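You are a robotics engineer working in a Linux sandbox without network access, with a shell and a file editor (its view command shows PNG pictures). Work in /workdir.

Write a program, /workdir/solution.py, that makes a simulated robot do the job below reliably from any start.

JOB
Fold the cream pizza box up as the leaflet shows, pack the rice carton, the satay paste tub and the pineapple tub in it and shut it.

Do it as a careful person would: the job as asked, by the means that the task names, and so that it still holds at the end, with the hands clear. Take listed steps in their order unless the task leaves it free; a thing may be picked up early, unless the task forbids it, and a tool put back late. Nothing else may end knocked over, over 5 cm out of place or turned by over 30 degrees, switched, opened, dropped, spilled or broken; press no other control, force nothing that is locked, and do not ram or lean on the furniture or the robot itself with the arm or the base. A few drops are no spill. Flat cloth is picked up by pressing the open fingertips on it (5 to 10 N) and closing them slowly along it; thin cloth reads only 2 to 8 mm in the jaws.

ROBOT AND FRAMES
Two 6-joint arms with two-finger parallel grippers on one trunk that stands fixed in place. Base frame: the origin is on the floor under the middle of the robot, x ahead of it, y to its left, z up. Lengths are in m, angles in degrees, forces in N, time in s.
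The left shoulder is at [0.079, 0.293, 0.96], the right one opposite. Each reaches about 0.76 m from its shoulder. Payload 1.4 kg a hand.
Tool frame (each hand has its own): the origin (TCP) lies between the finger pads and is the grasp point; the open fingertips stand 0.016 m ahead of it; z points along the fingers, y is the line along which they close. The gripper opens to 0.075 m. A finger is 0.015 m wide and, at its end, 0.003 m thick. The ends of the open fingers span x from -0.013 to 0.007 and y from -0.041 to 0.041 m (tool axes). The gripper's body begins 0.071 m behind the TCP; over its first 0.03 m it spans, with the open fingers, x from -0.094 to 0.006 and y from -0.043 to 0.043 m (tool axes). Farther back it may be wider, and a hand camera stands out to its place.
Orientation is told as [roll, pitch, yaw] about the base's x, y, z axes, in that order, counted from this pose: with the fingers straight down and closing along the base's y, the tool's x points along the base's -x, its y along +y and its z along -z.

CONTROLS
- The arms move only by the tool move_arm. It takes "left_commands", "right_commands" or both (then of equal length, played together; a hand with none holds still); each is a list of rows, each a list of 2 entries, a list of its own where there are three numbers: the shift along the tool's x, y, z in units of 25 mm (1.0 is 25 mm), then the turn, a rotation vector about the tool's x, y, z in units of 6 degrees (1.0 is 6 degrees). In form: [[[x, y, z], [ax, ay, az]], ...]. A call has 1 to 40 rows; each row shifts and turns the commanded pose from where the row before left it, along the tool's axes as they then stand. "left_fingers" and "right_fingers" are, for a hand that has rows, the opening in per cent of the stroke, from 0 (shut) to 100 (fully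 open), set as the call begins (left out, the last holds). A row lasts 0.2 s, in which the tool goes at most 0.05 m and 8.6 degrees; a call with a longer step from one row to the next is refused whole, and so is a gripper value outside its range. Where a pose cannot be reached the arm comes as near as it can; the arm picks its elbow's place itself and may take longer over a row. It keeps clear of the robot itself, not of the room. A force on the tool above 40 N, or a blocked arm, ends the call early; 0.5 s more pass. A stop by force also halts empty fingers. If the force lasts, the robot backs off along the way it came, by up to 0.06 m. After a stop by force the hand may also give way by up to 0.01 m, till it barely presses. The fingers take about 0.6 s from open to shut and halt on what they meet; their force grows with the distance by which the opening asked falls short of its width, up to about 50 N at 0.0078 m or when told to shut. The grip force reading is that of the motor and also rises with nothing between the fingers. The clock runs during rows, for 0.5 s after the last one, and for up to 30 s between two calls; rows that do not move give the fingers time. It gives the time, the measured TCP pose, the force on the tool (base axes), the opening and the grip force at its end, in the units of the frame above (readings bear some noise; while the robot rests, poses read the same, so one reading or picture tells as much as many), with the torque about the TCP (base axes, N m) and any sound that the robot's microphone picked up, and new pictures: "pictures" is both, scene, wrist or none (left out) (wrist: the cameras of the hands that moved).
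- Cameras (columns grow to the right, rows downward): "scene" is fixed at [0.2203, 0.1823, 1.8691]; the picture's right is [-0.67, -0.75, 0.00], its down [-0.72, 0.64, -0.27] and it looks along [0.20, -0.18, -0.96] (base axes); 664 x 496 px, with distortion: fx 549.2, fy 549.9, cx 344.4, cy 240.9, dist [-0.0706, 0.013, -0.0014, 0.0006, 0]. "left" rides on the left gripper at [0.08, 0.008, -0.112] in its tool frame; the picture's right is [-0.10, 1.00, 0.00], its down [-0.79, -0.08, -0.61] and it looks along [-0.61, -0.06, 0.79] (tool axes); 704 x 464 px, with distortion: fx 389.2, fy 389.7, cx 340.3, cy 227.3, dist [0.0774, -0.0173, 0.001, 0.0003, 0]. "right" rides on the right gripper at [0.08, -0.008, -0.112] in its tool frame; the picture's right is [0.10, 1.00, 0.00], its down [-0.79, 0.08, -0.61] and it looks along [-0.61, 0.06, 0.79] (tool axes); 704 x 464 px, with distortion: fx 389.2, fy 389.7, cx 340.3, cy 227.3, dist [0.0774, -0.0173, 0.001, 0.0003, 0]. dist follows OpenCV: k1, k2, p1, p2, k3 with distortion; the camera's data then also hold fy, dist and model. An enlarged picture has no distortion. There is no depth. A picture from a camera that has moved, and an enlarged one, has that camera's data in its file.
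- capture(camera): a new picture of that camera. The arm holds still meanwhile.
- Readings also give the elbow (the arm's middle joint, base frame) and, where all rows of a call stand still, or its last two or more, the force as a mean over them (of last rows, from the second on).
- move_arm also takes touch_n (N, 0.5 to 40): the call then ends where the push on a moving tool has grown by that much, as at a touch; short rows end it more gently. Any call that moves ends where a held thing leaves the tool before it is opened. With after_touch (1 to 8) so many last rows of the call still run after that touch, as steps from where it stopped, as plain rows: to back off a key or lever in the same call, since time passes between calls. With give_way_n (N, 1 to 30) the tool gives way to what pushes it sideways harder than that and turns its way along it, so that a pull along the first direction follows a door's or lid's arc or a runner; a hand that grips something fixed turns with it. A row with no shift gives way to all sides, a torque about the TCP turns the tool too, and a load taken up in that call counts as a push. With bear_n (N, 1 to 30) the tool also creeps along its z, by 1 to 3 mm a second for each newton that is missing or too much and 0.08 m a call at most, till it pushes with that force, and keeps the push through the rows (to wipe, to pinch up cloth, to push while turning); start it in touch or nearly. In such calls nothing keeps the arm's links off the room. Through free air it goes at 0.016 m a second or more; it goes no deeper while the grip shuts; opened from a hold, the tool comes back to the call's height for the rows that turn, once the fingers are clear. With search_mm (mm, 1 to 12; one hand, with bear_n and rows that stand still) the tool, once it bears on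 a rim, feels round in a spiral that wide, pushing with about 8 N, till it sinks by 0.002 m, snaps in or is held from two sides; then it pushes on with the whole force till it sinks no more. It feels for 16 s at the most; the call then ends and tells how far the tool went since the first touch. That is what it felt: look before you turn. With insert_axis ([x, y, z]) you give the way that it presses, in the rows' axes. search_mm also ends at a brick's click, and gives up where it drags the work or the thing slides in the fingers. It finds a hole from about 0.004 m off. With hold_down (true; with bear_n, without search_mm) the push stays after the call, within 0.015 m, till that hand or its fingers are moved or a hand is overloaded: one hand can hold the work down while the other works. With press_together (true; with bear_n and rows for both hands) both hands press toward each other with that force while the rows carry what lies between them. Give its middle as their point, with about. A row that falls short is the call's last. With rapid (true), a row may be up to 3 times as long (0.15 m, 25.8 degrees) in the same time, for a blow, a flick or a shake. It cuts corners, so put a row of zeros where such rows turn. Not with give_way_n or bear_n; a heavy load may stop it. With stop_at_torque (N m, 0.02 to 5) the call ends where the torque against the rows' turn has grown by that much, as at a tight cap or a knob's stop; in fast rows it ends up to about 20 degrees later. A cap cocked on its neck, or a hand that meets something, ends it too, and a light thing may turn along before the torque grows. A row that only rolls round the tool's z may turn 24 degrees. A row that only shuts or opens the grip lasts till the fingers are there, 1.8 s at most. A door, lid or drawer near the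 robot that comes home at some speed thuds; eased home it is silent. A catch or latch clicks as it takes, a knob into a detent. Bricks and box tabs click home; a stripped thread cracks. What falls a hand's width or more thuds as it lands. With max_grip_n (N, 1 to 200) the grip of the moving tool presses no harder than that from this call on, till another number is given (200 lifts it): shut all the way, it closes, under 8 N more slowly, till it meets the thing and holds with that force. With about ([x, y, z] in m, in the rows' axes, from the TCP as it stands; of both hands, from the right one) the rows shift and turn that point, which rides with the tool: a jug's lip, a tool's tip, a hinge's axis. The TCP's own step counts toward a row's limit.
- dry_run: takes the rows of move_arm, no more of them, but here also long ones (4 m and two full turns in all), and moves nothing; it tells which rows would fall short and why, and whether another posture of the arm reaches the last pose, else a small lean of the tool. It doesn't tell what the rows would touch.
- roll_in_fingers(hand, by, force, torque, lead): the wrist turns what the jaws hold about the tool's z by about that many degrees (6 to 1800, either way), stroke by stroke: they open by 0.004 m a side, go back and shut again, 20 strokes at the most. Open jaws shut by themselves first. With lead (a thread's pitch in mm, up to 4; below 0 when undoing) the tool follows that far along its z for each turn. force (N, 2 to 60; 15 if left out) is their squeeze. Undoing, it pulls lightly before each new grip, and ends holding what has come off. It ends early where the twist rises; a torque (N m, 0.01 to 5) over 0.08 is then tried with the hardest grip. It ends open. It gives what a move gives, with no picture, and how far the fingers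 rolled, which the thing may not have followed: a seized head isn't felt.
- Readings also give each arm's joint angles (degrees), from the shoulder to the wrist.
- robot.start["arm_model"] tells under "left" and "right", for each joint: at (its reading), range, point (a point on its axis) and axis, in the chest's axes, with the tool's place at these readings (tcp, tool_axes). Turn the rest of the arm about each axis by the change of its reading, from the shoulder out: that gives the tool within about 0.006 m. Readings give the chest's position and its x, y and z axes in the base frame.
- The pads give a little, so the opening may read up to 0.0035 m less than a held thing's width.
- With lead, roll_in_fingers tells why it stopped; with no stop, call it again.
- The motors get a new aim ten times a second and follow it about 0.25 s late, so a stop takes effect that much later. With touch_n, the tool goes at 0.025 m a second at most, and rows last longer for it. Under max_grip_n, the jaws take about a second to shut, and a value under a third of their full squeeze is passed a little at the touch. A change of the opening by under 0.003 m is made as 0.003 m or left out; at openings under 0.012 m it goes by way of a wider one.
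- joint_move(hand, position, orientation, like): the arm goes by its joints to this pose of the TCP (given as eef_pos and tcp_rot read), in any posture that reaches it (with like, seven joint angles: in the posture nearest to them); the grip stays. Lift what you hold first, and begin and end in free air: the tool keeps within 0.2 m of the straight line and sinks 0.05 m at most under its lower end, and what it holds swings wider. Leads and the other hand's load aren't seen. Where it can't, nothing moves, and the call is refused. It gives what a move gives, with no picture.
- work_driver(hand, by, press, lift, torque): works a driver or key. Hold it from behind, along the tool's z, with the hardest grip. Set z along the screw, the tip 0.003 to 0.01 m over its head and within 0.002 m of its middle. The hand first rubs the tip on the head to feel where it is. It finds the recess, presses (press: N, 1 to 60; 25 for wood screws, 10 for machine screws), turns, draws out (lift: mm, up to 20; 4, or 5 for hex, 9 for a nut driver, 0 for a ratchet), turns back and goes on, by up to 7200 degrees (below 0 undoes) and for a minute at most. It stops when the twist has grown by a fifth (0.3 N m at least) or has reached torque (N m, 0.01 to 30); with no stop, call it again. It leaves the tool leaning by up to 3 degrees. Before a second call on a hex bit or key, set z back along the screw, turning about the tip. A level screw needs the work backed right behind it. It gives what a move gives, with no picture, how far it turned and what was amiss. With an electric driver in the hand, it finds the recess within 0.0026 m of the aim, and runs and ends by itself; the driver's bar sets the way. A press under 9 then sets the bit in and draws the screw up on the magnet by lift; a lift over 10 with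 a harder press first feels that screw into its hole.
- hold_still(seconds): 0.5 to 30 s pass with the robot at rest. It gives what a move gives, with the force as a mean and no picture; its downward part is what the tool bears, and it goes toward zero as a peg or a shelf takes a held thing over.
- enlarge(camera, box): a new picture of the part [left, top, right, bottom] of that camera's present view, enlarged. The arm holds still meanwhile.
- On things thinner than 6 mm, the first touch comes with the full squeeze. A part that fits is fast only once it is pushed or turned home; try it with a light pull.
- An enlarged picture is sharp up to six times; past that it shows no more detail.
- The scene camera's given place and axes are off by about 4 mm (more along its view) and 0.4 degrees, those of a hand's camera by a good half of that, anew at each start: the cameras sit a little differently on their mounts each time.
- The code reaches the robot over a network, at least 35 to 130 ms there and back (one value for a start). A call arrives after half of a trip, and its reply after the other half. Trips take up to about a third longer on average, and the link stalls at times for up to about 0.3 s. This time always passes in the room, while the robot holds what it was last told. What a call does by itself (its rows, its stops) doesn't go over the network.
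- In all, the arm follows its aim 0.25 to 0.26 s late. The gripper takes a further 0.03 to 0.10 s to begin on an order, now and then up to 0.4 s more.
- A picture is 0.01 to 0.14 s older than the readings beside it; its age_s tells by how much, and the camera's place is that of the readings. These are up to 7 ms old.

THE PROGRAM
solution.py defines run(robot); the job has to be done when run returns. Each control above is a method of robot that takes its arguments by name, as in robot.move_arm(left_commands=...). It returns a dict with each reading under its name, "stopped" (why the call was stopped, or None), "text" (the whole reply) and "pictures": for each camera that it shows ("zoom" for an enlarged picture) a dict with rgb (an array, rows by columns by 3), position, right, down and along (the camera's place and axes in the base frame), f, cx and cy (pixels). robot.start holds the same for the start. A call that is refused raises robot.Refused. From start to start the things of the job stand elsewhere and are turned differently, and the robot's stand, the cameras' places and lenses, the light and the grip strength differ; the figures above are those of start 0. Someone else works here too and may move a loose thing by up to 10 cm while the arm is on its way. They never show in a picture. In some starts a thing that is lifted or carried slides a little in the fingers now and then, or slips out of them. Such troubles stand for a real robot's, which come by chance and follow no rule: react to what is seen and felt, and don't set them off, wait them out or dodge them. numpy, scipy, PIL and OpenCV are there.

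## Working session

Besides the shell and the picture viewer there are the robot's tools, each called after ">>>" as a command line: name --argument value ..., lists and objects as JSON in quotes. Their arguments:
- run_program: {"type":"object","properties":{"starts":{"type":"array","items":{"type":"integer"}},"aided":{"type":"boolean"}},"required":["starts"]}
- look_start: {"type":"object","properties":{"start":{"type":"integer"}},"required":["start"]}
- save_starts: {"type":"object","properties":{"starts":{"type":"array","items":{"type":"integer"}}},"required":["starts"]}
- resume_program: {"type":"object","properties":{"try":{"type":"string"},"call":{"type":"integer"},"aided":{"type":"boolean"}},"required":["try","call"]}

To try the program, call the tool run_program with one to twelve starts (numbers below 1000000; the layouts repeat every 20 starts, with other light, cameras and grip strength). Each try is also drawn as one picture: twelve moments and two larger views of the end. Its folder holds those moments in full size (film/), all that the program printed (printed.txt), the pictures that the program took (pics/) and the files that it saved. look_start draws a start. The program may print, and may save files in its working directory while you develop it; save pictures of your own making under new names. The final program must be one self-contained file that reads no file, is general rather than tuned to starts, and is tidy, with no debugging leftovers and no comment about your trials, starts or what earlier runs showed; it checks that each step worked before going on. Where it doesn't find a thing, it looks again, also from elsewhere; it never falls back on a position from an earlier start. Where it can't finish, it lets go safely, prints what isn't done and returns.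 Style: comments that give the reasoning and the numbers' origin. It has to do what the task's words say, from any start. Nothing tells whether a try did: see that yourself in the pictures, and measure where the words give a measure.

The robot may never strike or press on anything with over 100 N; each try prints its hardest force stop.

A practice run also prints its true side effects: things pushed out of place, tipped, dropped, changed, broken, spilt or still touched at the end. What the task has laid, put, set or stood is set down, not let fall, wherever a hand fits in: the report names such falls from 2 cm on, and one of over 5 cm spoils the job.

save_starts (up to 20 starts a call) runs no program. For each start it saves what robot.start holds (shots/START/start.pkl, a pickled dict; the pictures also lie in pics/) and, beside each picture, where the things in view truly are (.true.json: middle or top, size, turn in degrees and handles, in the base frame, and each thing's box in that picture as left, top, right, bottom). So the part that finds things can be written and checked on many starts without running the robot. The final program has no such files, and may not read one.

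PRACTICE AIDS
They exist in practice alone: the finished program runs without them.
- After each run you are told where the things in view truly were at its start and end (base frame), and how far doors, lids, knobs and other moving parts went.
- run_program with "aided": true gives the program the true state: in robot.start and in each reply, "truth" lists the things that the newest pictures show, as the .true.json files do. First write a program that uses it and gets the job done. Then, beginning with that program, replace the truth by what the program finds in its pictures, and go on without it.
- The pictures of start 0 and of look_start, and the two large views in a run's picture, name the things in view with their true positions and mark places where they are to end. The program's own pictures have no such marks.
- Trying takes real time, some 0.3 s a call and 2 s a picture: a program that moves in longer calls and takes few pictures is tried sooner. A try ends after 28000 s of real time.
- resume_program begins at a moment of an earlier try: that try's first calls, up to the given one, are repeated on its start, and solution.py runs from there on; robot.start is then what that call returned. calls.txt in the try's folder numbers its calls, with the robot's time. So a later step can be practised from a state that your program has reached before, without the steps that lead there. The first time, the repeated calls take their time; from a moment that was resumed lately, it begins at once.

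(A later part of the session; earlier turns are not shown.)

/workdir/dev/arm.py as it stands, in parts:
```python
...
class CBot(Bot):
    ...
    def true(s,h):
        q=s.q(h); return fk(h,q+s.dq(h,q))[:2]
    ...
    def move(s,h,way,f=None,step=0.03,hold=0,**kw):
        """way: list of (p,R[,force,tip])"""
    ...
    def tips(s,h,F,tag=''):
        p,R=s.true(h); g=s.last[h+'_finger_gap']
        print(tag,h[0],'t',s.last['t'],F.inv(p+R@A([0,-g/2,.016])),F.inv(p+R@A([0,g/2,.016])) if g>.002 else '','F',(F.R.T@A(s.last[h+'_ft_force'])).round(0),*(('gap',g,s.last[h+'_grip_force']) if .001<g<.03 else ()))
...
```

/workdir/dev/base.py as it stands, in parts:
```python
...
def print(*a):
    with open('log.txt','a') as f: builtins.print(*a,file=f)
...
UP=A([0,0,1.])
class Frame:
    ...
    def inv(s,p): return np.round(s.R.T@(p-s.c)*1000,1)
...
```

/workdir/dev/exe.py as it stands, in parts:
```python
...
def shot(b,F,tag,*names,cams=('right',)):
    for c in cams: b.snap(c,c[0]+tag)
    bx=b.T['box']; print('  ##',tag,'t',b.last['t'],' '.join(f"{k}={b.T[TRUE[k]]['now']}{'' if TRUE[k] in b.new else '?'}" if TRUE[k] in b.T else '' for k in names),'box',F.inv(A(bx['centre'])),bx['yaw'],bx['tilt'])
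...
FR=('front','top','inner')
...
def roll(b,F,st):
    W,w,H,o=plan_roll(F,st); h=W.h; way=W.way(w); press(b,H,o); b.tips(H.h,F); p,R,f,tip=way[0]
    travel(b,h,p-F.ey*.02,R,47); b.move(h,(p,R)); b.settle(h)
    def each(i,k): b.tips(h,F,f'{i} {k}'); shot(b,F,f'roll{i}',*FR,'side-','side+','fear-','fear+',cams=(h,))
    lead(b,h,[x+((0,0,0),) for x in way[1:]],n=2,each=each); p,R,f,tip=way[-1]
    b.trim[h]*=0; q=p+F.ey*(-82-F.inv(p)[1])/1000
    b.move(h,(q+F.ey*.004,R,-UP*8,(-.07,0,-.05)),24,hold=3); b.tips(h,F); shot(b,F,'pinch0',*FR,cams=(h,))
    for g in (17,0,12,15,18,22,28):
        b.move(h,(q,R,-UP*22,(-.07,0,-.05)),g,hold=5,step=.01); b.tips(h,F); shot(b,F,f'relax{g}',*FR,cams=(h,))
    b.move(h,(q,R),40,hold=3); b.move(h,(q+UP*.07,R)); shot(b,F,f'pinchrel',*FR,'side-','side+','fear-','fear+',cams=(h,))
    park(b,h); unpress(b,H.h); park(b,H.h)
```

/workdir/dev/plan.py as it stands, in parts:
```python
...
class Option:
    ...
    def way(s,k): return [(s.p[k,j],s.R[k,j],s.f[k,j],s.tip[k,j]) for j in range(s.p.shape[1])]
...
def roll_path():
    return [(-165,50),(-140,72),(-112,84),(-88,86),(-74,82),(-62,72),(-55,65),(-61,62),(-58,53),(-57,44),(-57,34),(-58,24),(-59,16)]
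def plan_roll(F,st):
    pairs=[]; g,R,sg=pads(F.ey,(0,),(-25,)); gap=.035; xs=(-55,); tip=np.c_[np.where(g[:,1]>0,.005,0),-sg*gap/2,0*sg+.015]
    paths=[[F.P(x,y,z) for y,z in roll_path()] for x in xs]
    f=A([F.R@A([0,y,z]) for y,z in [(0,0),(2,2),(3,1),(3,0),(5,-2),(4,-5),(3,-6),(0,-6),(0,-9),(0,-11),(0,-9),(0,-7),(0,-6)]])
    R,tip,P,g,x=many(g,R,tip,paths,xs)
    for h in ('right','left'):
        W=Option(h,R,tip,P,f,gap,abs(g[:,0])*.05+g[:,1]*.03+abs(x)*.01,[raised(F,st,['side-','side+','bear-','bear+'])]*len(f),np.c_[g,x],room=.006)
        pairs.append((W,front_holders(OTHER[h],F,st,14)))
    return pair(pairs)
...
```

```bash
cd /workdir; dev/lg | tail -n +12
```

```text
4 1 r t 569.5 [-52.8 -94.2  64.6] [-53.  -58.8  64.6] F [2. 0. 5.]
  ## roll4 t 569.5 front=93.0 top=46.4 inner=13.0 side-=82.5 side+=77.9 fear-=118.8 fear+=104.7 box [0. 0. 1.] -3.0 0
5 1 r t 571.4 [-53.4 -91.   58.5] [-53.5 -55.6  58.2] F [ 0. -2.  4.]
  ## roll5 t 571.4 front=92.8 top=59.5 inner=12.7 side-=82.3 side+=81.1 fear-=114.0 fear+=108.6 box [0. 0. 1.] -3.0 0
6 0 r t 572.6 [-53.  -97.1  56.7] [-53.2 -61.5  56.3] F [1. 1. 6.]
  ## roll6 t 572.6 front=91.3 top=63.3 inner=12.2 side-=82.4 side+=82.1 fear-=105.3 fear+=106.6 box [0. 0. 1.] -3.0 0
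7 1 r t 574.6 [-53.5 -94.7  44.8] [-53.5 -59.1  44.5] F [0. 1. 7.]
  ## roll7 t 574.6 front=91.1 top=87.0 inner=11.9 side-=90.5 side+=90.5 fear-=103.2 fear+=103.2 box [0. 0. 1.] -3.0 0
8 1 r t 576.6 [-53.1 -94.3  40.6] [-53.3 -58.8  40.3] F [ 2.  1. 11.]
  ## roll8 t 576.6 front=91.0 top=91.5 inner=14.1 side-=91.7 side+=91.7 fear-=100.9 fear+=100.9 box [0. 0. 1.] -3.0 0
9 1 r t 578.5 [-54.  -94.2  40. ] [-54.  -58.7  40.1] F [ 2.  0. 12.]
  ## roll9 t 578.5 front=91.0 top=91.7 inner=14.9 side-=91.7 side+=91.7 fear-=100.4 fear+=100.3 box [0. 0. 1.] -3.0 0
10 1 r t 580.3 [-54.7 -93.8  39.2] [-54.4 -58.3  39.7] F [ 1. -0. 11.]
  ## roll10 t 580.3 front=90.9 top=91.9 inner=15.7 side-=91.7 side+=91.7 fear-=99.8 fear+=99.8 box [0. 0. 1.] -3.0 0
11 1 r t 582.1 [-55.4 -94.1  37.8] [-54.7 -58.6  38.6] F [ 3. -0. 12.]
  ## roll11 t 582.1 front=90.9 top=91.9 inner=18.3 side-=91.7 side+=91.7 fear-=99.0 fear+=99.0 box [0. 0. 1.] -3.0 0
 r t 583.7 [-59.3 -87.1  28.4] [-59.  -69.9  28.7] F [ 2. -0.  9.] gap 0.0172 3.8
  ## pinch0 t 583.7 front=90.6 top=98.8 inner=55.8 box [0. 0. 1.] -3.0 0
 r t 586.5 [-61.7 -88.3  25.5] [-61.2 -72.   26. ] F [ 6. -1. 23.] gap 0.0163 22.4
  ## relax17 t 586.5 front=90.2 top=98.4 inner=57.1 box [0. 0. 1.] -3.0 0
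 r t 588.7 [-61.7 -88.4  25.5] [-61.3 -73.2  26. ] F [ 8. -1. 23.] gap 0.0152 53.5
  ## relax0 t 588.7 front=89.2 top=97.5 inner=59.7 box [0. 0. 1.] -3.0 0
 r t 590.6 [-61.4 -88.2  25.6] [-61.1 -73.2  26.1] F [ 5. -1. 23.] gap 0.015 54.2
  ## relax12 t 590.6 front=88.8 top=97.6 inner=60.1 box [0. 0. 1.] -3.0 0
 r t 592.7 [-61.1 -88.2  25.6] [-60.7 -73.   26.3] F [ 6. -1. 22.] gap 0.0153 28.8
  ## relax15 t 592.7 front=88.6 top=97.8 inner=60.2 box [-1.  -0.1  1. ] -3.0 0
 r t 594.7 [-61.4 -88.3  25.5] [-60.9 -72.4  26.2] F [ 6. -1. 22.] gap 0.016 14.1
  ## relax18 t 594.7 front=88.6 top=97.6 inner=60.4 box [-1.  -0.1  1. ] -3.0 0
 r t 596.7 [-60.8 -88.4  16.3] [-60.3 -68.8  16.8] F [ 4.  1. 19.] gap 0.0196 19.3
  ## relax22 t 596.7 front=88.6 top=95.7 inner=63.1 box [-1.  -0.1  1. ] -3.0 0
 r t 598.7 [-60.6 -89.   14.6] [-60.  -67.9  14.8] F [ 1.  1. 20.] gap 0.0211 2.9
  ## relax28 t 598.7 front=88.6 top=95.0 inner=64.0 box [-1.  -0.1  1. ] -3.0 0
  ## pinchrel t 601.9 front=53.1 top=57.0 inner=35.6 side-=90.0 side+=82.9 fear-=89.4 fear+=83.3 box [0. 0. 1.] -3.0 0
parked ('right',) 607.0
parked ('left',) 613.9
  ##  {'front': 53.1, 'top': 57.0, 'inner': 35.6, 'side-': 90.0, 'side+': 82.8, 'fear-': 89.4, 'fear+': 83.2, 'bear-': 91.8, 'bear+': 92.9} unseen ['side-', 'side+', 'fear-', 'fear+'] [0.385, 0.033, 0
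```

View /workdir/v/g.png

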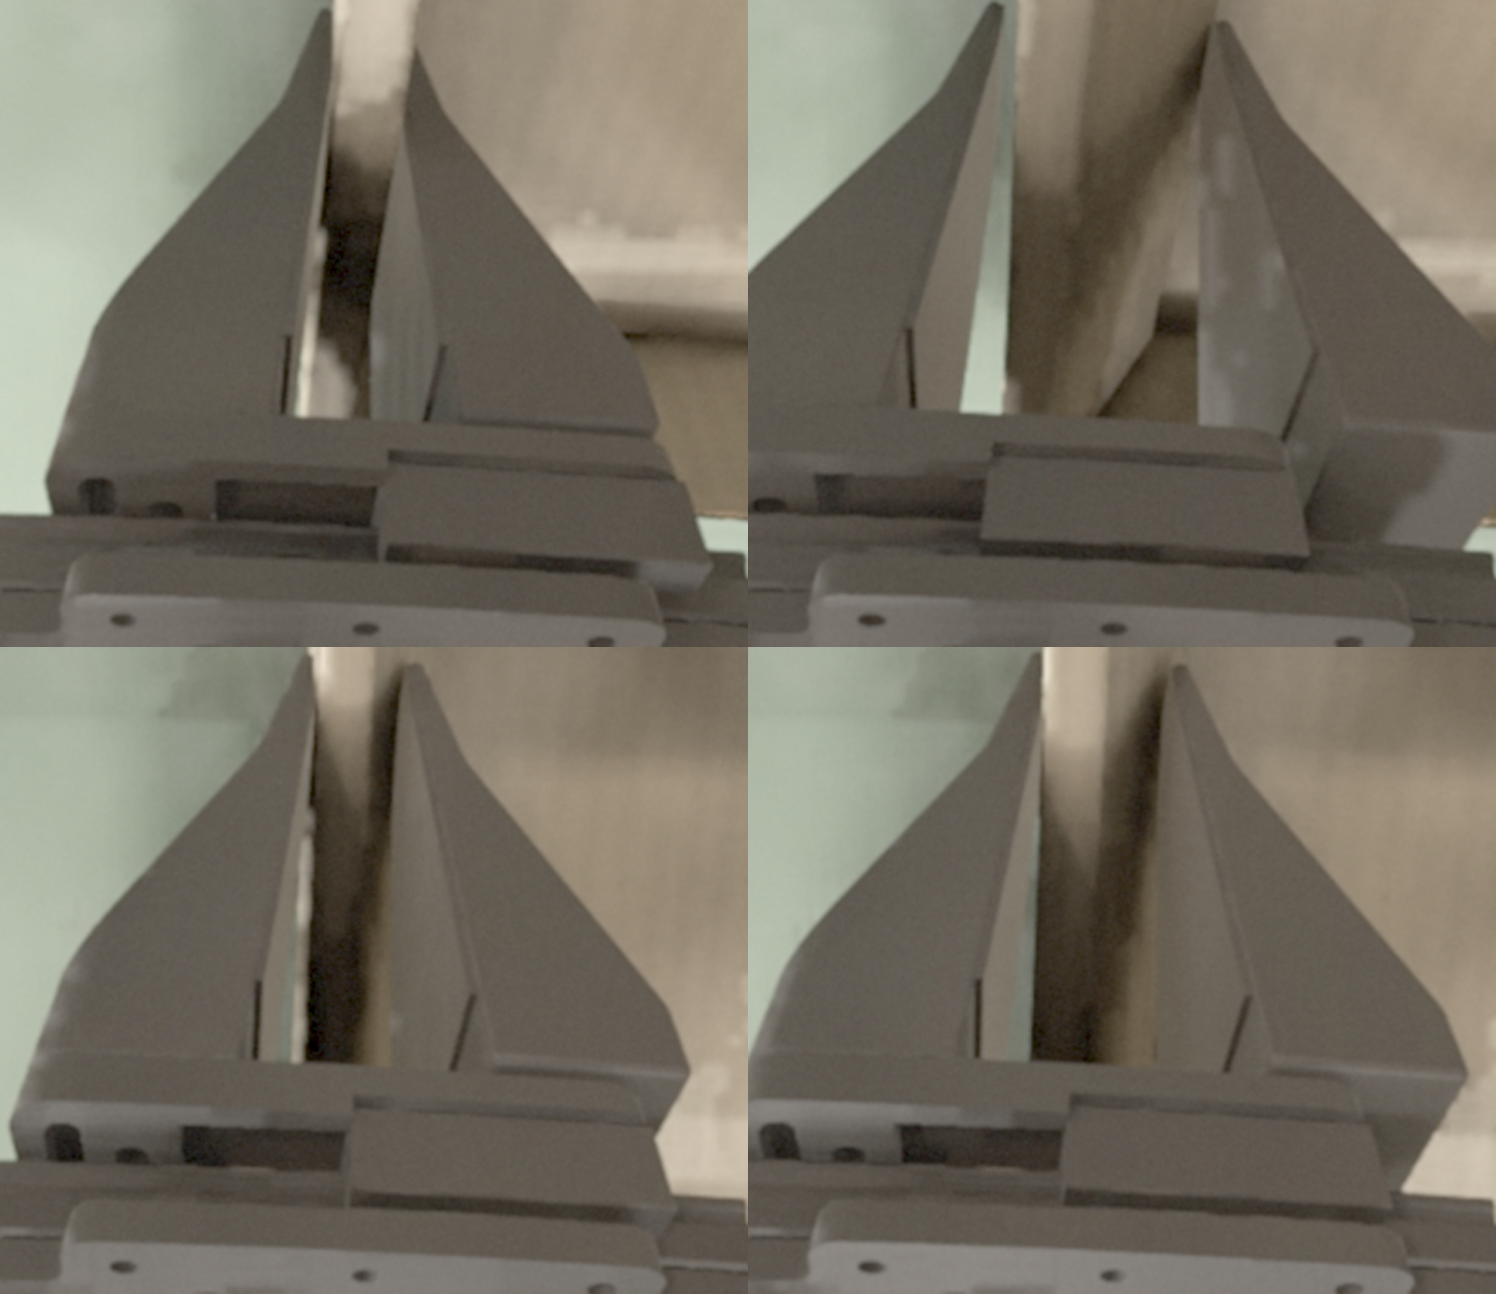

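```bash
cd /workdir; python3 - <<'E'
s=open('/workdir/dev/exe.py').read()
i=s.index("    b.trim[h]*=0; q=p+F.ey*(-82"); j=s.index("    b.move(h,(q,R),40,hold=3)")
s=s[:i]+'''    b.trim[h]*=0; q=p+F.ey*(-82-F.inv(p)[1])/1000+UP*.003; bar=(-.07,0,-.05)
    b.move(h,(q+F.ey*.006,R,-UP*8,tip),32,hold=3); b.tips(h,F); shot(b,F,'pinch0',*FR,cams=(h,))
    b.move(h,(q+F.ey*.006,R),hold=1); b.move(h,(q,R),0,hold=5); b.tips(h,F); shot(b,F,'pinch1',*FR,cams=(h,))
    for D,N in ((10,30),(22,30),(22,18),(22,13),(22,10),(22,7),(22,4)):
        b.move(h,(q,R,-UP*D,bar),0,hold=5,step=.005,max_grip_n=N); b.tips(h,F); shot(b,F,f'relax{D}_{N}',*FR,cams=(h,))
'''+s[j:]
s=s.replace("for x in way[1:]],n=2,each=each); p,R,f,tip=way[-1]","for x in way[1:]],n=2,each=each,fmax=18); p,R,f,tip=way[-1]")
open('/workdir/dev/exe.py','w').write(s)
E
sed -i 's/(-58,24),(-59,16)\]/(-58,24),(-59,18)]/' dev/plan.py; dev/mk e25
```

```text
(no output)
```

>>> resume_program --try "044_start14" --call 398 --aided true

```text
start 14: the program ran to its end; ended at 619 s after 77 calls; force stops 0; side effects: none; picture: runs/049_start14/film.png
truly, at the start (base frame, m): cream pizza box middle [0.385, 0.036, 0.742], turned -4.0 degrees; rice carton middle [0.541, -0.269, 0.764], turned -99.0 degrees; cream pizza box inside top [0.385, 0.038, 0.743], turned -4.0 degrees; satay paste tub middle [0.37, -0.243, 0.765], turned -99.0 degrees; pineapple tub middle [0.454, -0.256, 0.765], turned -99.0 degrees; cream pizza box left side middle [0.281, 0.043, 0.742], turned to -0.0 degrees (shut 90.0, open 0.0); cream pizza box left back ear middle [0.288, 0.151, 0.742], turned to -0.0 degrees (shut 90.0, open 0.0); rice kit board middle [0.454, -0.256, 0.744], turned -99.0 degrees; cream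 pizza box back wall middle [0.392, 0.145, 0.742], turned to -0.0 degrees (shut 90.0, open 0.0); cream pizza box inner wall middle [0.374, -0.124, 0.742], turned to 0.0 degrees (shut 90.0, open 0.0); cream pizza box wall top middle [0.376, -0.099, 0.742], turned to 0.0 degrees (shut 90.0, open 0.0); cream pizza box left front ear middle [0.274, -0.069, 0.742], turned to -0.0 degrees (shut 90.0, open 0.0); cream pizza box front wall middle [0.377, -0.073, 0.742], turned to -0.0 degrees (shut 90.0, open 0.0); cream pizza box right side middle [0.489, 0.029, 0.742], turned to -0.0 degrees (shut 90.0, open 0.0); cream pizza box left lid wing middle [0.305, 0.258, 0.741], turned to 0.0 degrees (shut 90.0, open 0.0); cream pizza box right back ear middle [0.496, 0.137, 0.742], turned to -0.0 degrees (shut 90.0, open 0.0)
truly, at the end (base frame, m): cream pizza box middle [0.385, 0.034, 0.741], turned -3.0 degrees; rice carton middle [0.541, -0.269, 0.764], turned -99.0 degrees; cream pizza box inside top [0.385, 0.036, 0.743], turned -3.0 degrees; satay paste tub middle [0.37, -0.243, 0.765], turned -99.0 degrees; pineapple tub middle [0.454, -0.256, 0.765], turned -99.0 degrees; cream pizza box lid flap middle [0.401, 0.346, 0.742], turned to 0.1 degrees (shut 90.0, open 0.0); cream pizza box left lid wing middle [0.302, 0.255, 0.742], turned to 1.0 degrees (shut 90.0, open 0.0); cream pizza box lid middle [0.396, 0.247, 0.742], turned to -0.6 degrees (shut 90.0, open 0.0); rice kit board middle [0.454, -0.256, 0.744], turned -99.0 degrees; cream pizza box right lid wing middle [0.49, 0.245, 0.742], turned to 0.9 degrees (shut 90.0, open 0.0); cream pizza box left back ear middle [0.333, 0.119, 0.764], turned to 91.8 degrees (shut 90.0, open 0.0); cream pizza box back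 wall middle [0.391, 0.143, 0.742], turned to 0.5 degrees (shut 90.0, open 0.0); cream pizza box right back ear middle [0.445, 0.113, 0.764], turned to 92.9 degrees (shut 90.0, open 0.0); cream pizza box wall top middle [0.381, -0.049, 0.787], turned to 89.2 degrees (shut 90.0, open 0.0); cream pizza box left front ear middle [0.328, -0.047, 0.764], turned to 89.6 degrees (shut 90.0, open 0.0); cream pizza box front wall middle [0.381, -0.053, 0.764], turned to 89.3 degrees (shut 90.0, open 0.0)
truly, parts that move: cream pizza box left side turns from 90 (shut) to 0 (open) degrees: -0 at the start, -0 to 91.8 on the way, 90 at the end; cream pizza box left back ear turns from 90 (shut) to 0 (open) degrees: -0 at the start, -0 to 91.9 on the way, 91.8 at the end; cream pizza box back wall turns from 90 (shut) to 0 (open) degrees: -0 at the start, -0 to 0.5 on the way, 0.5 at the end; cream pizza box inner wall turns from 90 (shut) to 0 (open) degrees: 0 at the start, 0 to 108 on the way, 89.9 at the end; cream pizza box wall top turns from 90 (shut) to 0 (open) degrees: 0 at the start, -0.1 to 98.3 on the way, 89.2 at the end; cream pizza box left front ear turns from 90 (shut) to 0 (open) degrees: -0 at the start, -0 to 120 on the way, 89.6 at the end; cream pizza box front wall turns from 90 (shut) to 0 (open) degrees: -0 at the start, -0 to 93.2 on the way, 89.3 at the end; cream pizza box right side turns from 90 (shut) to 0 (open) degrees: -0 at the start, -0 to 91.6 on the way, 89.2 at the end
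```

```bash
cd /workdir; dev/lg | tail -n +20
```

```text
8 1 r t 577.2 [-54.2 -95.5  41.1] [-54.7 -60.   40.5] F [ 1. -0. 10.]
  ## roll8 t 577.2 front=89.6 top=94.3 inner=13.2 side-=91.7 side+=91.3 fear-=98.3 fear+=96.5 box [0. 0. 1.] -3.0 0
9 1 r t 579.0 [-55.1 -95.1  38.9] [-55.1 -59.7  38.7] F [ 1. -1. 13.]
  ## roll9 t 579.0 front=89.6 top=94.5 inner=16.0 side-=91.8 side+=91.5 fear-=97.4 fear+=96.2 box [0. 0. 1.] -3.0 0
10 1 r t 580.9 [-58.3 -92.2  31.9] [-57.9 -56.7  32.3] F [1. 1. 6.]
  ## roll10 t 580.9 front=89.9 top=98.3 inner=30.3 side-=91.7 side+=90.2 fear-=93.2 fear+=91.4 box [0. 0. 1.] -3.0 0
11 1 r t 582.7 [-55.7 -91.5  12.7] [-55.7 -55.8  13.1] F [-2. -0.  6.]
  ## roll11 t 582.7 front=90.0 top=97.0 inner=46.4 side-=91.7 side+=90.2 fear-=92.0 fear+=89.6 box [0. 0. 1.] -3.0 0
 r t 584.3 [-54.4 -89.1  12.2] [-54.5 -64.7  11.9] F [-1. -0.  5.] gap 0.0244 4.0
  ## pinch0 t 584.3 front=90.0 top=97.5 inner=58.6 box [0. 0. 1.] -3.0 0
 r t 587.3 [-56.1 -87.9  17.8] [-56.1 -79.3  17.8] F [ 1.  0. -0.] gap 0.0086 41.9
  ## pinch1 t 587.3 front=89.9 top=72.2 inner=108.0 box [0. 0. 1.] -3.0 0
 r t 590.3 [-56.2 -88.   16.3] [-56.3 -79.3  16.3] F [2. 2. 8.] gap 0.0087 33.0
  ## relax10_30 t 590.3 front=89.9 top=72.4 inner=107.8 box [0. 0. 1.] -3.0 0
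 r t 593.5 [-56.3 -88.1  14. ] [-56.4 -79.4  14. ] F [ 4.  2. 18.] gap 0.0087 32.9
  ## relax22_30 t 593.5 front=89.9 top=72.7 inner=107.6 box [0. 0. 1.] -3.0 0
 r t 595.5 [-56.  -88.1  13.7] [-56.  -79.1  13.7] F [ 4.  2. 17.] gap 0.009 18.2
  ## relax22_18 t 595.5 front=89.7 top=76.9 inner=103.5 box [0. 0. 1.] -3.0 0
   >> heard: click, click
 r t 597.5 [-56.2 -88.3  13.2] [-56.2 -79.1  13.2] F [ 3.  2. 18.] gap 0.0092 11.8
  ## relax22_13 t 597.5 front=89.6 top=80.3 inner=100.2 box [0. 0. 1.] -3.0 0
 r t 599.5 [-56.2 -88.3  13.2] [-56.2 -79.1  13.2] F [ 4.  2. 18.] gap 0.0092 12.1
  ## relax22_10 t 599.5 front=89.6 top=80.3 inner=100.1 box [0. 0. 1.] -3.0 0
 r t 601.5 [-56.1 -88.4  13. ] [-56.1 -79.   13. ] F [ 1.  1. 17.] gap 0.0094 6.0
  ## relax22_7 t 601.5 front=89.6 top=81.5 inner=99.0 box [0. 0. 1.] -3.0 0
 r t 603.5 [-56.1 -88.4  13. ] [-56.1 -79.   13. ] F [ 2.  0. 18.] gap 0.0094 6.1
  ## relax22_4 t 603.5 front=89.6 top=82.0 inner=98.5 box [0. 0. 1.] -3.0 0
  ## pinchrel t 606.7 front=89.3 top=89.2 inner=89.9 side-=90.0 side+=89.2 fear-=89.6 fear+=89.6 box [0. 0. 1.] -3.0 0
parked ('right',) 611.7
parked ('left',) 618.7
  ##  {'front': 89.3, 'top': 89.2, 'inner': 89.9, 'side-': 90.0, 'side+': 89.2, 'fear-': 89.6, 'fear+': 89.6, 'bear-': 91.8, 'bear+': 92.9} unseen ['inner', 'side-', 'side+', 'fear+'] [0.385, 0.034, 0
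```

```bash
cd /workdir
cp dev/exe.py /tmp/exe49.py; cp dev/plan.py /tmp/plan49.py; sed -i 's/g,R,sg=pads(F.ey,(0,),(-25,)); gap=.035; xs=(-55,)/g,R,sg=pads(F.ey,(0,),(0,)); gap=.035; xs=(-10,)/' dev/plan.py; sed -i 's/for D,N in ((10,30),(22,30),(22,18),(22,13),(22,10),(22,7),(22,4)):/for D,N in ((0,18),(0,13),(0,10),(0,7),(12,30),(14,18),(14,13),(14,10),(14,7),(14,4)):/; s/bar=(-.07,0,-.05)/bar=T0/' dev/exe.py; dev/mk e25; dev/call 049 618.7
```

```text
472 618.7 s move_arm
```

>>> resume_program --try "044_start14" --call 398 --aided true

```text
start 14: the program ran to its end; ended at 630 s after 85 calls; force stops 0; side effects: none; picture: runs/050_start14/film.png
truly, at the start (base frame, m): cream pizza box middle [0.385, 0.036, 0.742], turned -4.0 degrees; rice carton middle [0.541, -0.269, 0.764], turned -99.0 degrees; cream pizza box inside top [0.385, 0.038, 0.743], turned -4.0 degrees; satay paste tub middle [0.37, -0.243, 0.765], turned -99.0 degrees; pineapple tub middle [0.454, -0.256, 0.765], turned -99.0 degrees; cream pizza box left side middle [0.281, 0.043, 0.742], turned to -0.0 degrees (shut 90.0, open 0.0); cream pizza box left back ear middle [0.288, 0.151, 0.742], turned to -0.0 degrees (shut 90.0, open 0.0); rice kit board middle [0.454, -0.256, 0.744], turned -99.0 degrees; cream pizza box back wall middle [0.392, 0.145, 0.742], turned to -0.0 degrees (shut 90.0, open 0.0); cream pizza box inner wall middle [0.374, -0.124, 0.742], turned to 0.0 degrees (shut 90.0, open 0.0); cream pizza box wall top middle [0.376, -0.099, 0.742], turned to 0.0 degrees (shut 90.0, open 0.0); cream pizza box left front ear middle [0.274, -0.069, 0.742], turned to -0.0 degrees (shut 90.0, open 0.0); cream pizza box front wall middle [0.377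, -0.073, 0.742], turned to -0.0 degrees (shut 90.0, open 0.0); cream pizza box right side middle [0.489, 0.029, 0.742], turned to -0.0 degrees (shut 90.0, open 0.0); cream pizza box left lid wing middle [0.305, 0.258, 0.741], turned to 0.0 degrees (shut 90.0, open 0.0); cream pizza box right back ear middle [0.496, 0.137, 0.742], turned to -0.0 degrees (shut 90.0, open 0.0)
truly, at the end (base frame, m): cream pizza box middle [0.384, 0.032, 0.741], turned -3.0 degrees; rice carton middle [0.541, -0.269, 0.764], turned -99.0 degrees; cream pizza box inside top [0.384, 0.034, 0.743], turned -3.0 degrees; satay paste tub middle [0.37, -0.243, 0.765], turned -99.0 degrees; pineapple tub middle [0.454, -0.256, 0.765], turned -99.0 degrees; cream pizza box lid flap middle [0.4, 0.345, 0.742], turned to 0.1 degrees (shut 90.0, open 0.0); cream pizza box left lid wing middle [0.301, 0.253, 0.742], turned to 1.0 degrees (shut 90.0, open 0.0); cream pizza box lid middle [0.395, 0.245, 0.742], turned to -0.3 degrees (shut 90.0, open 0.0); rice kit board middle [0.454, -0.256, 0.744], turned -99.0 degrees; cream pizza box right lid wing middle [0.489, 0.244, 0.742], turned to 0.9 degrees (shut 90.0, open 0.0); cream pizza box left back ear middle [0.332, 0.118, 0.764], turned to 91.7 degrees (shut 90.0, open 0.0); cream pizza box back wall middle [0.389, 0.142, 0.742], turned to 0.3 degrees (shut 90.0, open 0.0); cream pizza box right back ear middle [0.445, 0.112, 0.764], turned to 92.7 degrees (shut 90.0, open 0.0); cream pizza box wall top middle [0.38, -0.051, 0.787], turned to 80.9 degrees (shut 90.0, open 0.0); cream pizza box left front ear middle [0.327, -0.048, 0.764], turned to 89.6 degrees (shut 90.0, open 0.0); cream pizza box front wall middle [0.38, -0.054, 0.764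], turned to 89.4 degrees (shut 90.0, open 0.0)
truly, parts that move: cream pizza box left side turns from 90 (shut) to 0 (open) degrees: -0 at the start, -0 to 91.3 on the way, 90.6 at the end; cream pizza box left back ear turns from 90 (shut) to 0 (open) degrees: -0 at the start, -0 to 91.9 on the way, 91.7 at the end; cream pizza box back wall turns from 90 (shut) to 0 (open) degrees: -0 at the start, -0 to 0.9 on the way, 0.3 at the end; cream pizza box inner wall turns from 90 (shut) to 0 (open) degrees: 0 at the start, 0 to 107.2 on the way, 98.1 at the end; cream pizza box wall top turns from 90 (shut) to 0 (open) degrees: 0 at the start, -0.1 to 98.8 on the way, 80.9 at the end; cream pizza box left front ear turns from 90 (shut) to 0 (open) degrees: -0 at the start, -0 to 114.9 on the way, 89.6 at the end; cream pizza box front wall turns from 90 (shut) to 0 (open) degrees: -0 at the start, -0 to 92.6 on the way, 89.4 at the end; cream pizza box right side turns from 90 (shut) to 0 (open) degrees: -0 at the start, -0 to 91.7 on the way, 88.7 at the end
```

```bash
cd /workdir; dev/lg | tail -n +24
```

```text
10 1 r t 579.3 [-10.1 -90.1  17. ] [-10.1 -54.4  17.4] F [1. 2. 3.]
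  ## roll10 t 579.3 front=90.6 top=98.6 inner=38.1 side-=91.3 side+=91.7 fear-=92.5 fear+=92.0 box [0. 0. 1.] -3.0 0
11 1 r t 581.1 [-11.2 -92.9  13.3] [-11.2 -57.2  13.5] F [-2.  0.  3.]
  ## roll11 t 581.1 front=90.6 top=98.6 inner=43.2 side-=91.3 side+=91.6 fear-=91.6 fear+=90.9 box [0. 0. 1.] -3.0 0
   >> stopped in row 4 (right hand): the held thing left the tool; the commanded pose is now the measured one
STOP stopped in row 4 (right hand): the held thing left the tool; the commanded pose is now the measured one
   >> stopped in row 4 (right hand): the held thing left the tool; the commanded pose is now the measured one
STOP stopped in row 4 (right hand): the held thing left the tool; the commanded pose is now the measured one
   >> stopped in row 3 (right hand): the held thing left the tool; the commanded pose is now the measured one
STOP stopped in row 3 (right hand): the held thing left the tool; the commanded pose is now the measured one
   >> stopped in row 3 (right hand): the held thing left the tool; the commanded pose is now the measured one
STOP stopped in row 3 (right hand): the held thing left the tool; the commanded pose is now the measured one
 r t 589.4 [-10.3 -88.1  12.1] [-10.2 -64.   12. ] F [1. 2. 4.] gap 0.0241 1.7
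  ## pinch0 t 589.4 front=89.9 top=97.9 inner=58.1 box [-0.1  1.   1. ] -3.0 0
 r t 592.5 [-11.  -88.1  18.5] [-11.  -79.6  18.4] F [ 0.  0. -0.] gap 0.0085 50.9
  ## pinch1 t 592.5 front=89.8 top=73.1 inner=107.2 box [-1.  -0.1  3. ] -3.0 1
 r t 594.5 [-11.5 -88.6  17.6] [-11.5 -79.6  17.5] F [ 0.  1. -0.] gap 0.009 18.4
  ## relax0_18 t 594.5 front=89.8 top=73.3 inner=106.9 box [-0.9 -1.1  3. ] -3.0 1
 r t 596.4 [-11.6 -89.1  18. ] [-11.5 -80.   17.8] F [-0. -1. -0.] gap 0.0091 12.4
  ## relax0_13 t 596.4 front=89.8 top=73.3 inner=106.9 box [-0.9 -1.1  3. ] -3.0 1
 r t 598.4 [-11.5 -89.1  18. ] [-11.4 -80.   17.8] F [ 0. -0. -0.] gap 0.0091 12.0
  ## relax0_10 t 598.4 front=89.8 top=73.3 inner=106.9 box [-0.9 -1.1  3. ] -3.0 1
 r t 600.4 [-11.4 -89.1  18. ] [-11.4 -79.7  17.8] F [ 0.  0. -0.] gap 0.0094 6.3
  ## relax0_7 t 600.4 front=89.8 top=73.5 inner=106.7 box [-0.9 -1.1  3. ] -3.0 1
 r t 603.6 [-10.9 -90.3  14.2] [-10.8 -81.5  14. ] F [ 0.  0. 10.] gap 0.0088 29.5
  ## relax12_30 t 603.6 front=90.0 top=74.2 inner=106.1 box [-0.9 -2.   1. ] -3.0 0
 r t 605.8 [-10.8 -90.6  13.9] [-10.8 -81.6  13.7] F [-1.  0. 11.] gap 0.009 17.4
  ## relax14_18 t 605.8 front=89.9 top=74.7 inner=105.6 box [-0.9 -2.   1. ] -3.0 0
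 r t 607.8 [-11.5 -90.1  13.2] [-11.5 -80.9  13. ] F [ 1. -1.  9.] gap 0.0092 11.7
  ## relax14_13 t 607.8 front=89.8 top=78.5 inner=101.9 box [-0.9 -2.   1. ] -3.0 0
 r t 609.8 [-11.5 -90.2  13.1] [-11.5 -81.   12.9] F [-0.  0.  9.] gap 0.0092 11.5
  ## relax14_10 t 609.8 front=89.7 top=79.3 inner=101.1 box [-0.9 -2.   1. ] -3.0 0
   >> heard: click, click
 r t 611.8 [-11.  -90.9  12. ] [-11.  -81.6  11.8] F [-1. -0.  8.] gap 0.0094 6.2
  ## relax14_7 t 611.8 front=89.6 top=81.1 inner=99.4 box [-0.9 -1.1  1. ] -3.0 0
 r t 613.8 [-11.1 -91.   11.8] [-11.1 -81.6  11.6] F [-1.  1.  8.] gap 0.0094 6.2
  ## relax14_4 t 613.8 front=89.6 top=81.1 inner=99.4 box [-0.9 -2.   1. ] -3.0 0
  ## pinchrel t 616.8 front=89.4 top=80.9 inner=98.1 side-=90.6 side+=88.7 fear-=89.6 fear+=89.6 box [-0.9 -2.   1. ] -3.0 0
parked ('right',) 622.0
parked ('left',) 629.8
  ##  {'front': 89.4, 'top': 80.9, 'inner': 98.1, 'side-': 90.6, 'side+': 88.7, 'fear-': 89.6, 'fear+': 89.6, 'bear-': 91.7, 'bear+': 92.7} unseen ['inner', 'side-', 'side+', 'fear+'] [0.384, 0.032, 0
```

```bash
cd /workdir
cat dev/top.py; python3 - <<'E'
import json,glob
t=json.load(open(glob.glob('/workdir/shots/0/pics/*scene*.true.json')[0]))
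t=t['things'] if isinstance(t,dict) else t
print([x['name'] for x in t]); print([x for x in t if 'board' in x['name'] or 'leaf' in x['name'] or 'carton' in x['name']])
E
```

```text
import sys; sys.path.insert(0,'/workdir/dev')
from base import *
ims=[]
for i in range(20):
    p=pickle.load(open(f'/workdir/shots/{i}/start.pkl','rb'))['pictures']['scene']
    Y,X=np.meshgrid(np.arange(0.7,-0.55,-1/320),np.arange(0.95,0.0,-1/320))
    uv=project(p,np.stack([X,Y,X*0+0.74],-1)).astype(np.float32)
    im=cv2.remap(p['rgb'][...,::-1].copy(),uv[...,0],uv[...,1],cv2.INTER_LINEAR)
    for x in (0.2,0.4,0.6): cv2.line(im,(0,int((0.95-x)*320)),(400,int((0.95-x)*320)),(255,255,0))
    for y in (-0.3,0,0.3): cv2.line(im,(int((0.7-y)*320),0),(int((0.7-y)*320),400),(255,255,0))
    cv2.putText(im,str(i),(5,25),0,0.8,(0,0,255),2); ims.append(im)
cv2.imwrite('/workdir/v/top.png',np.vstack([np.hstack(ims[k:k+5]) for k in range(0,20,5)]))
['cream pizza box', 'rice carton', 'cream pizza box inside', 'satay paste tub', 'pineapple tub', 'cream pizza box left side', 'cream pizza box left front ear', 'cream pizza box left back ear', 'cream pizza box front wall', 'cream pizza box back wall', 'cream pizza box wall top', 'cream pizza box left lid wing', 'cream pizza box inner wall', 'cream pizza box lid', 'cream pizza box right side', 'cream pizza box right front ear']
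[{'name': 'rice carton', 'centre': [0.539, -0.101, 0.764], 'size': [0.11, 0.05, 0.03], 'yaw': -34.0, 'tilt': 0, 'foot_top_z': [0.749, 0.779], 'box': [331, 160, 360, 215]}]
```

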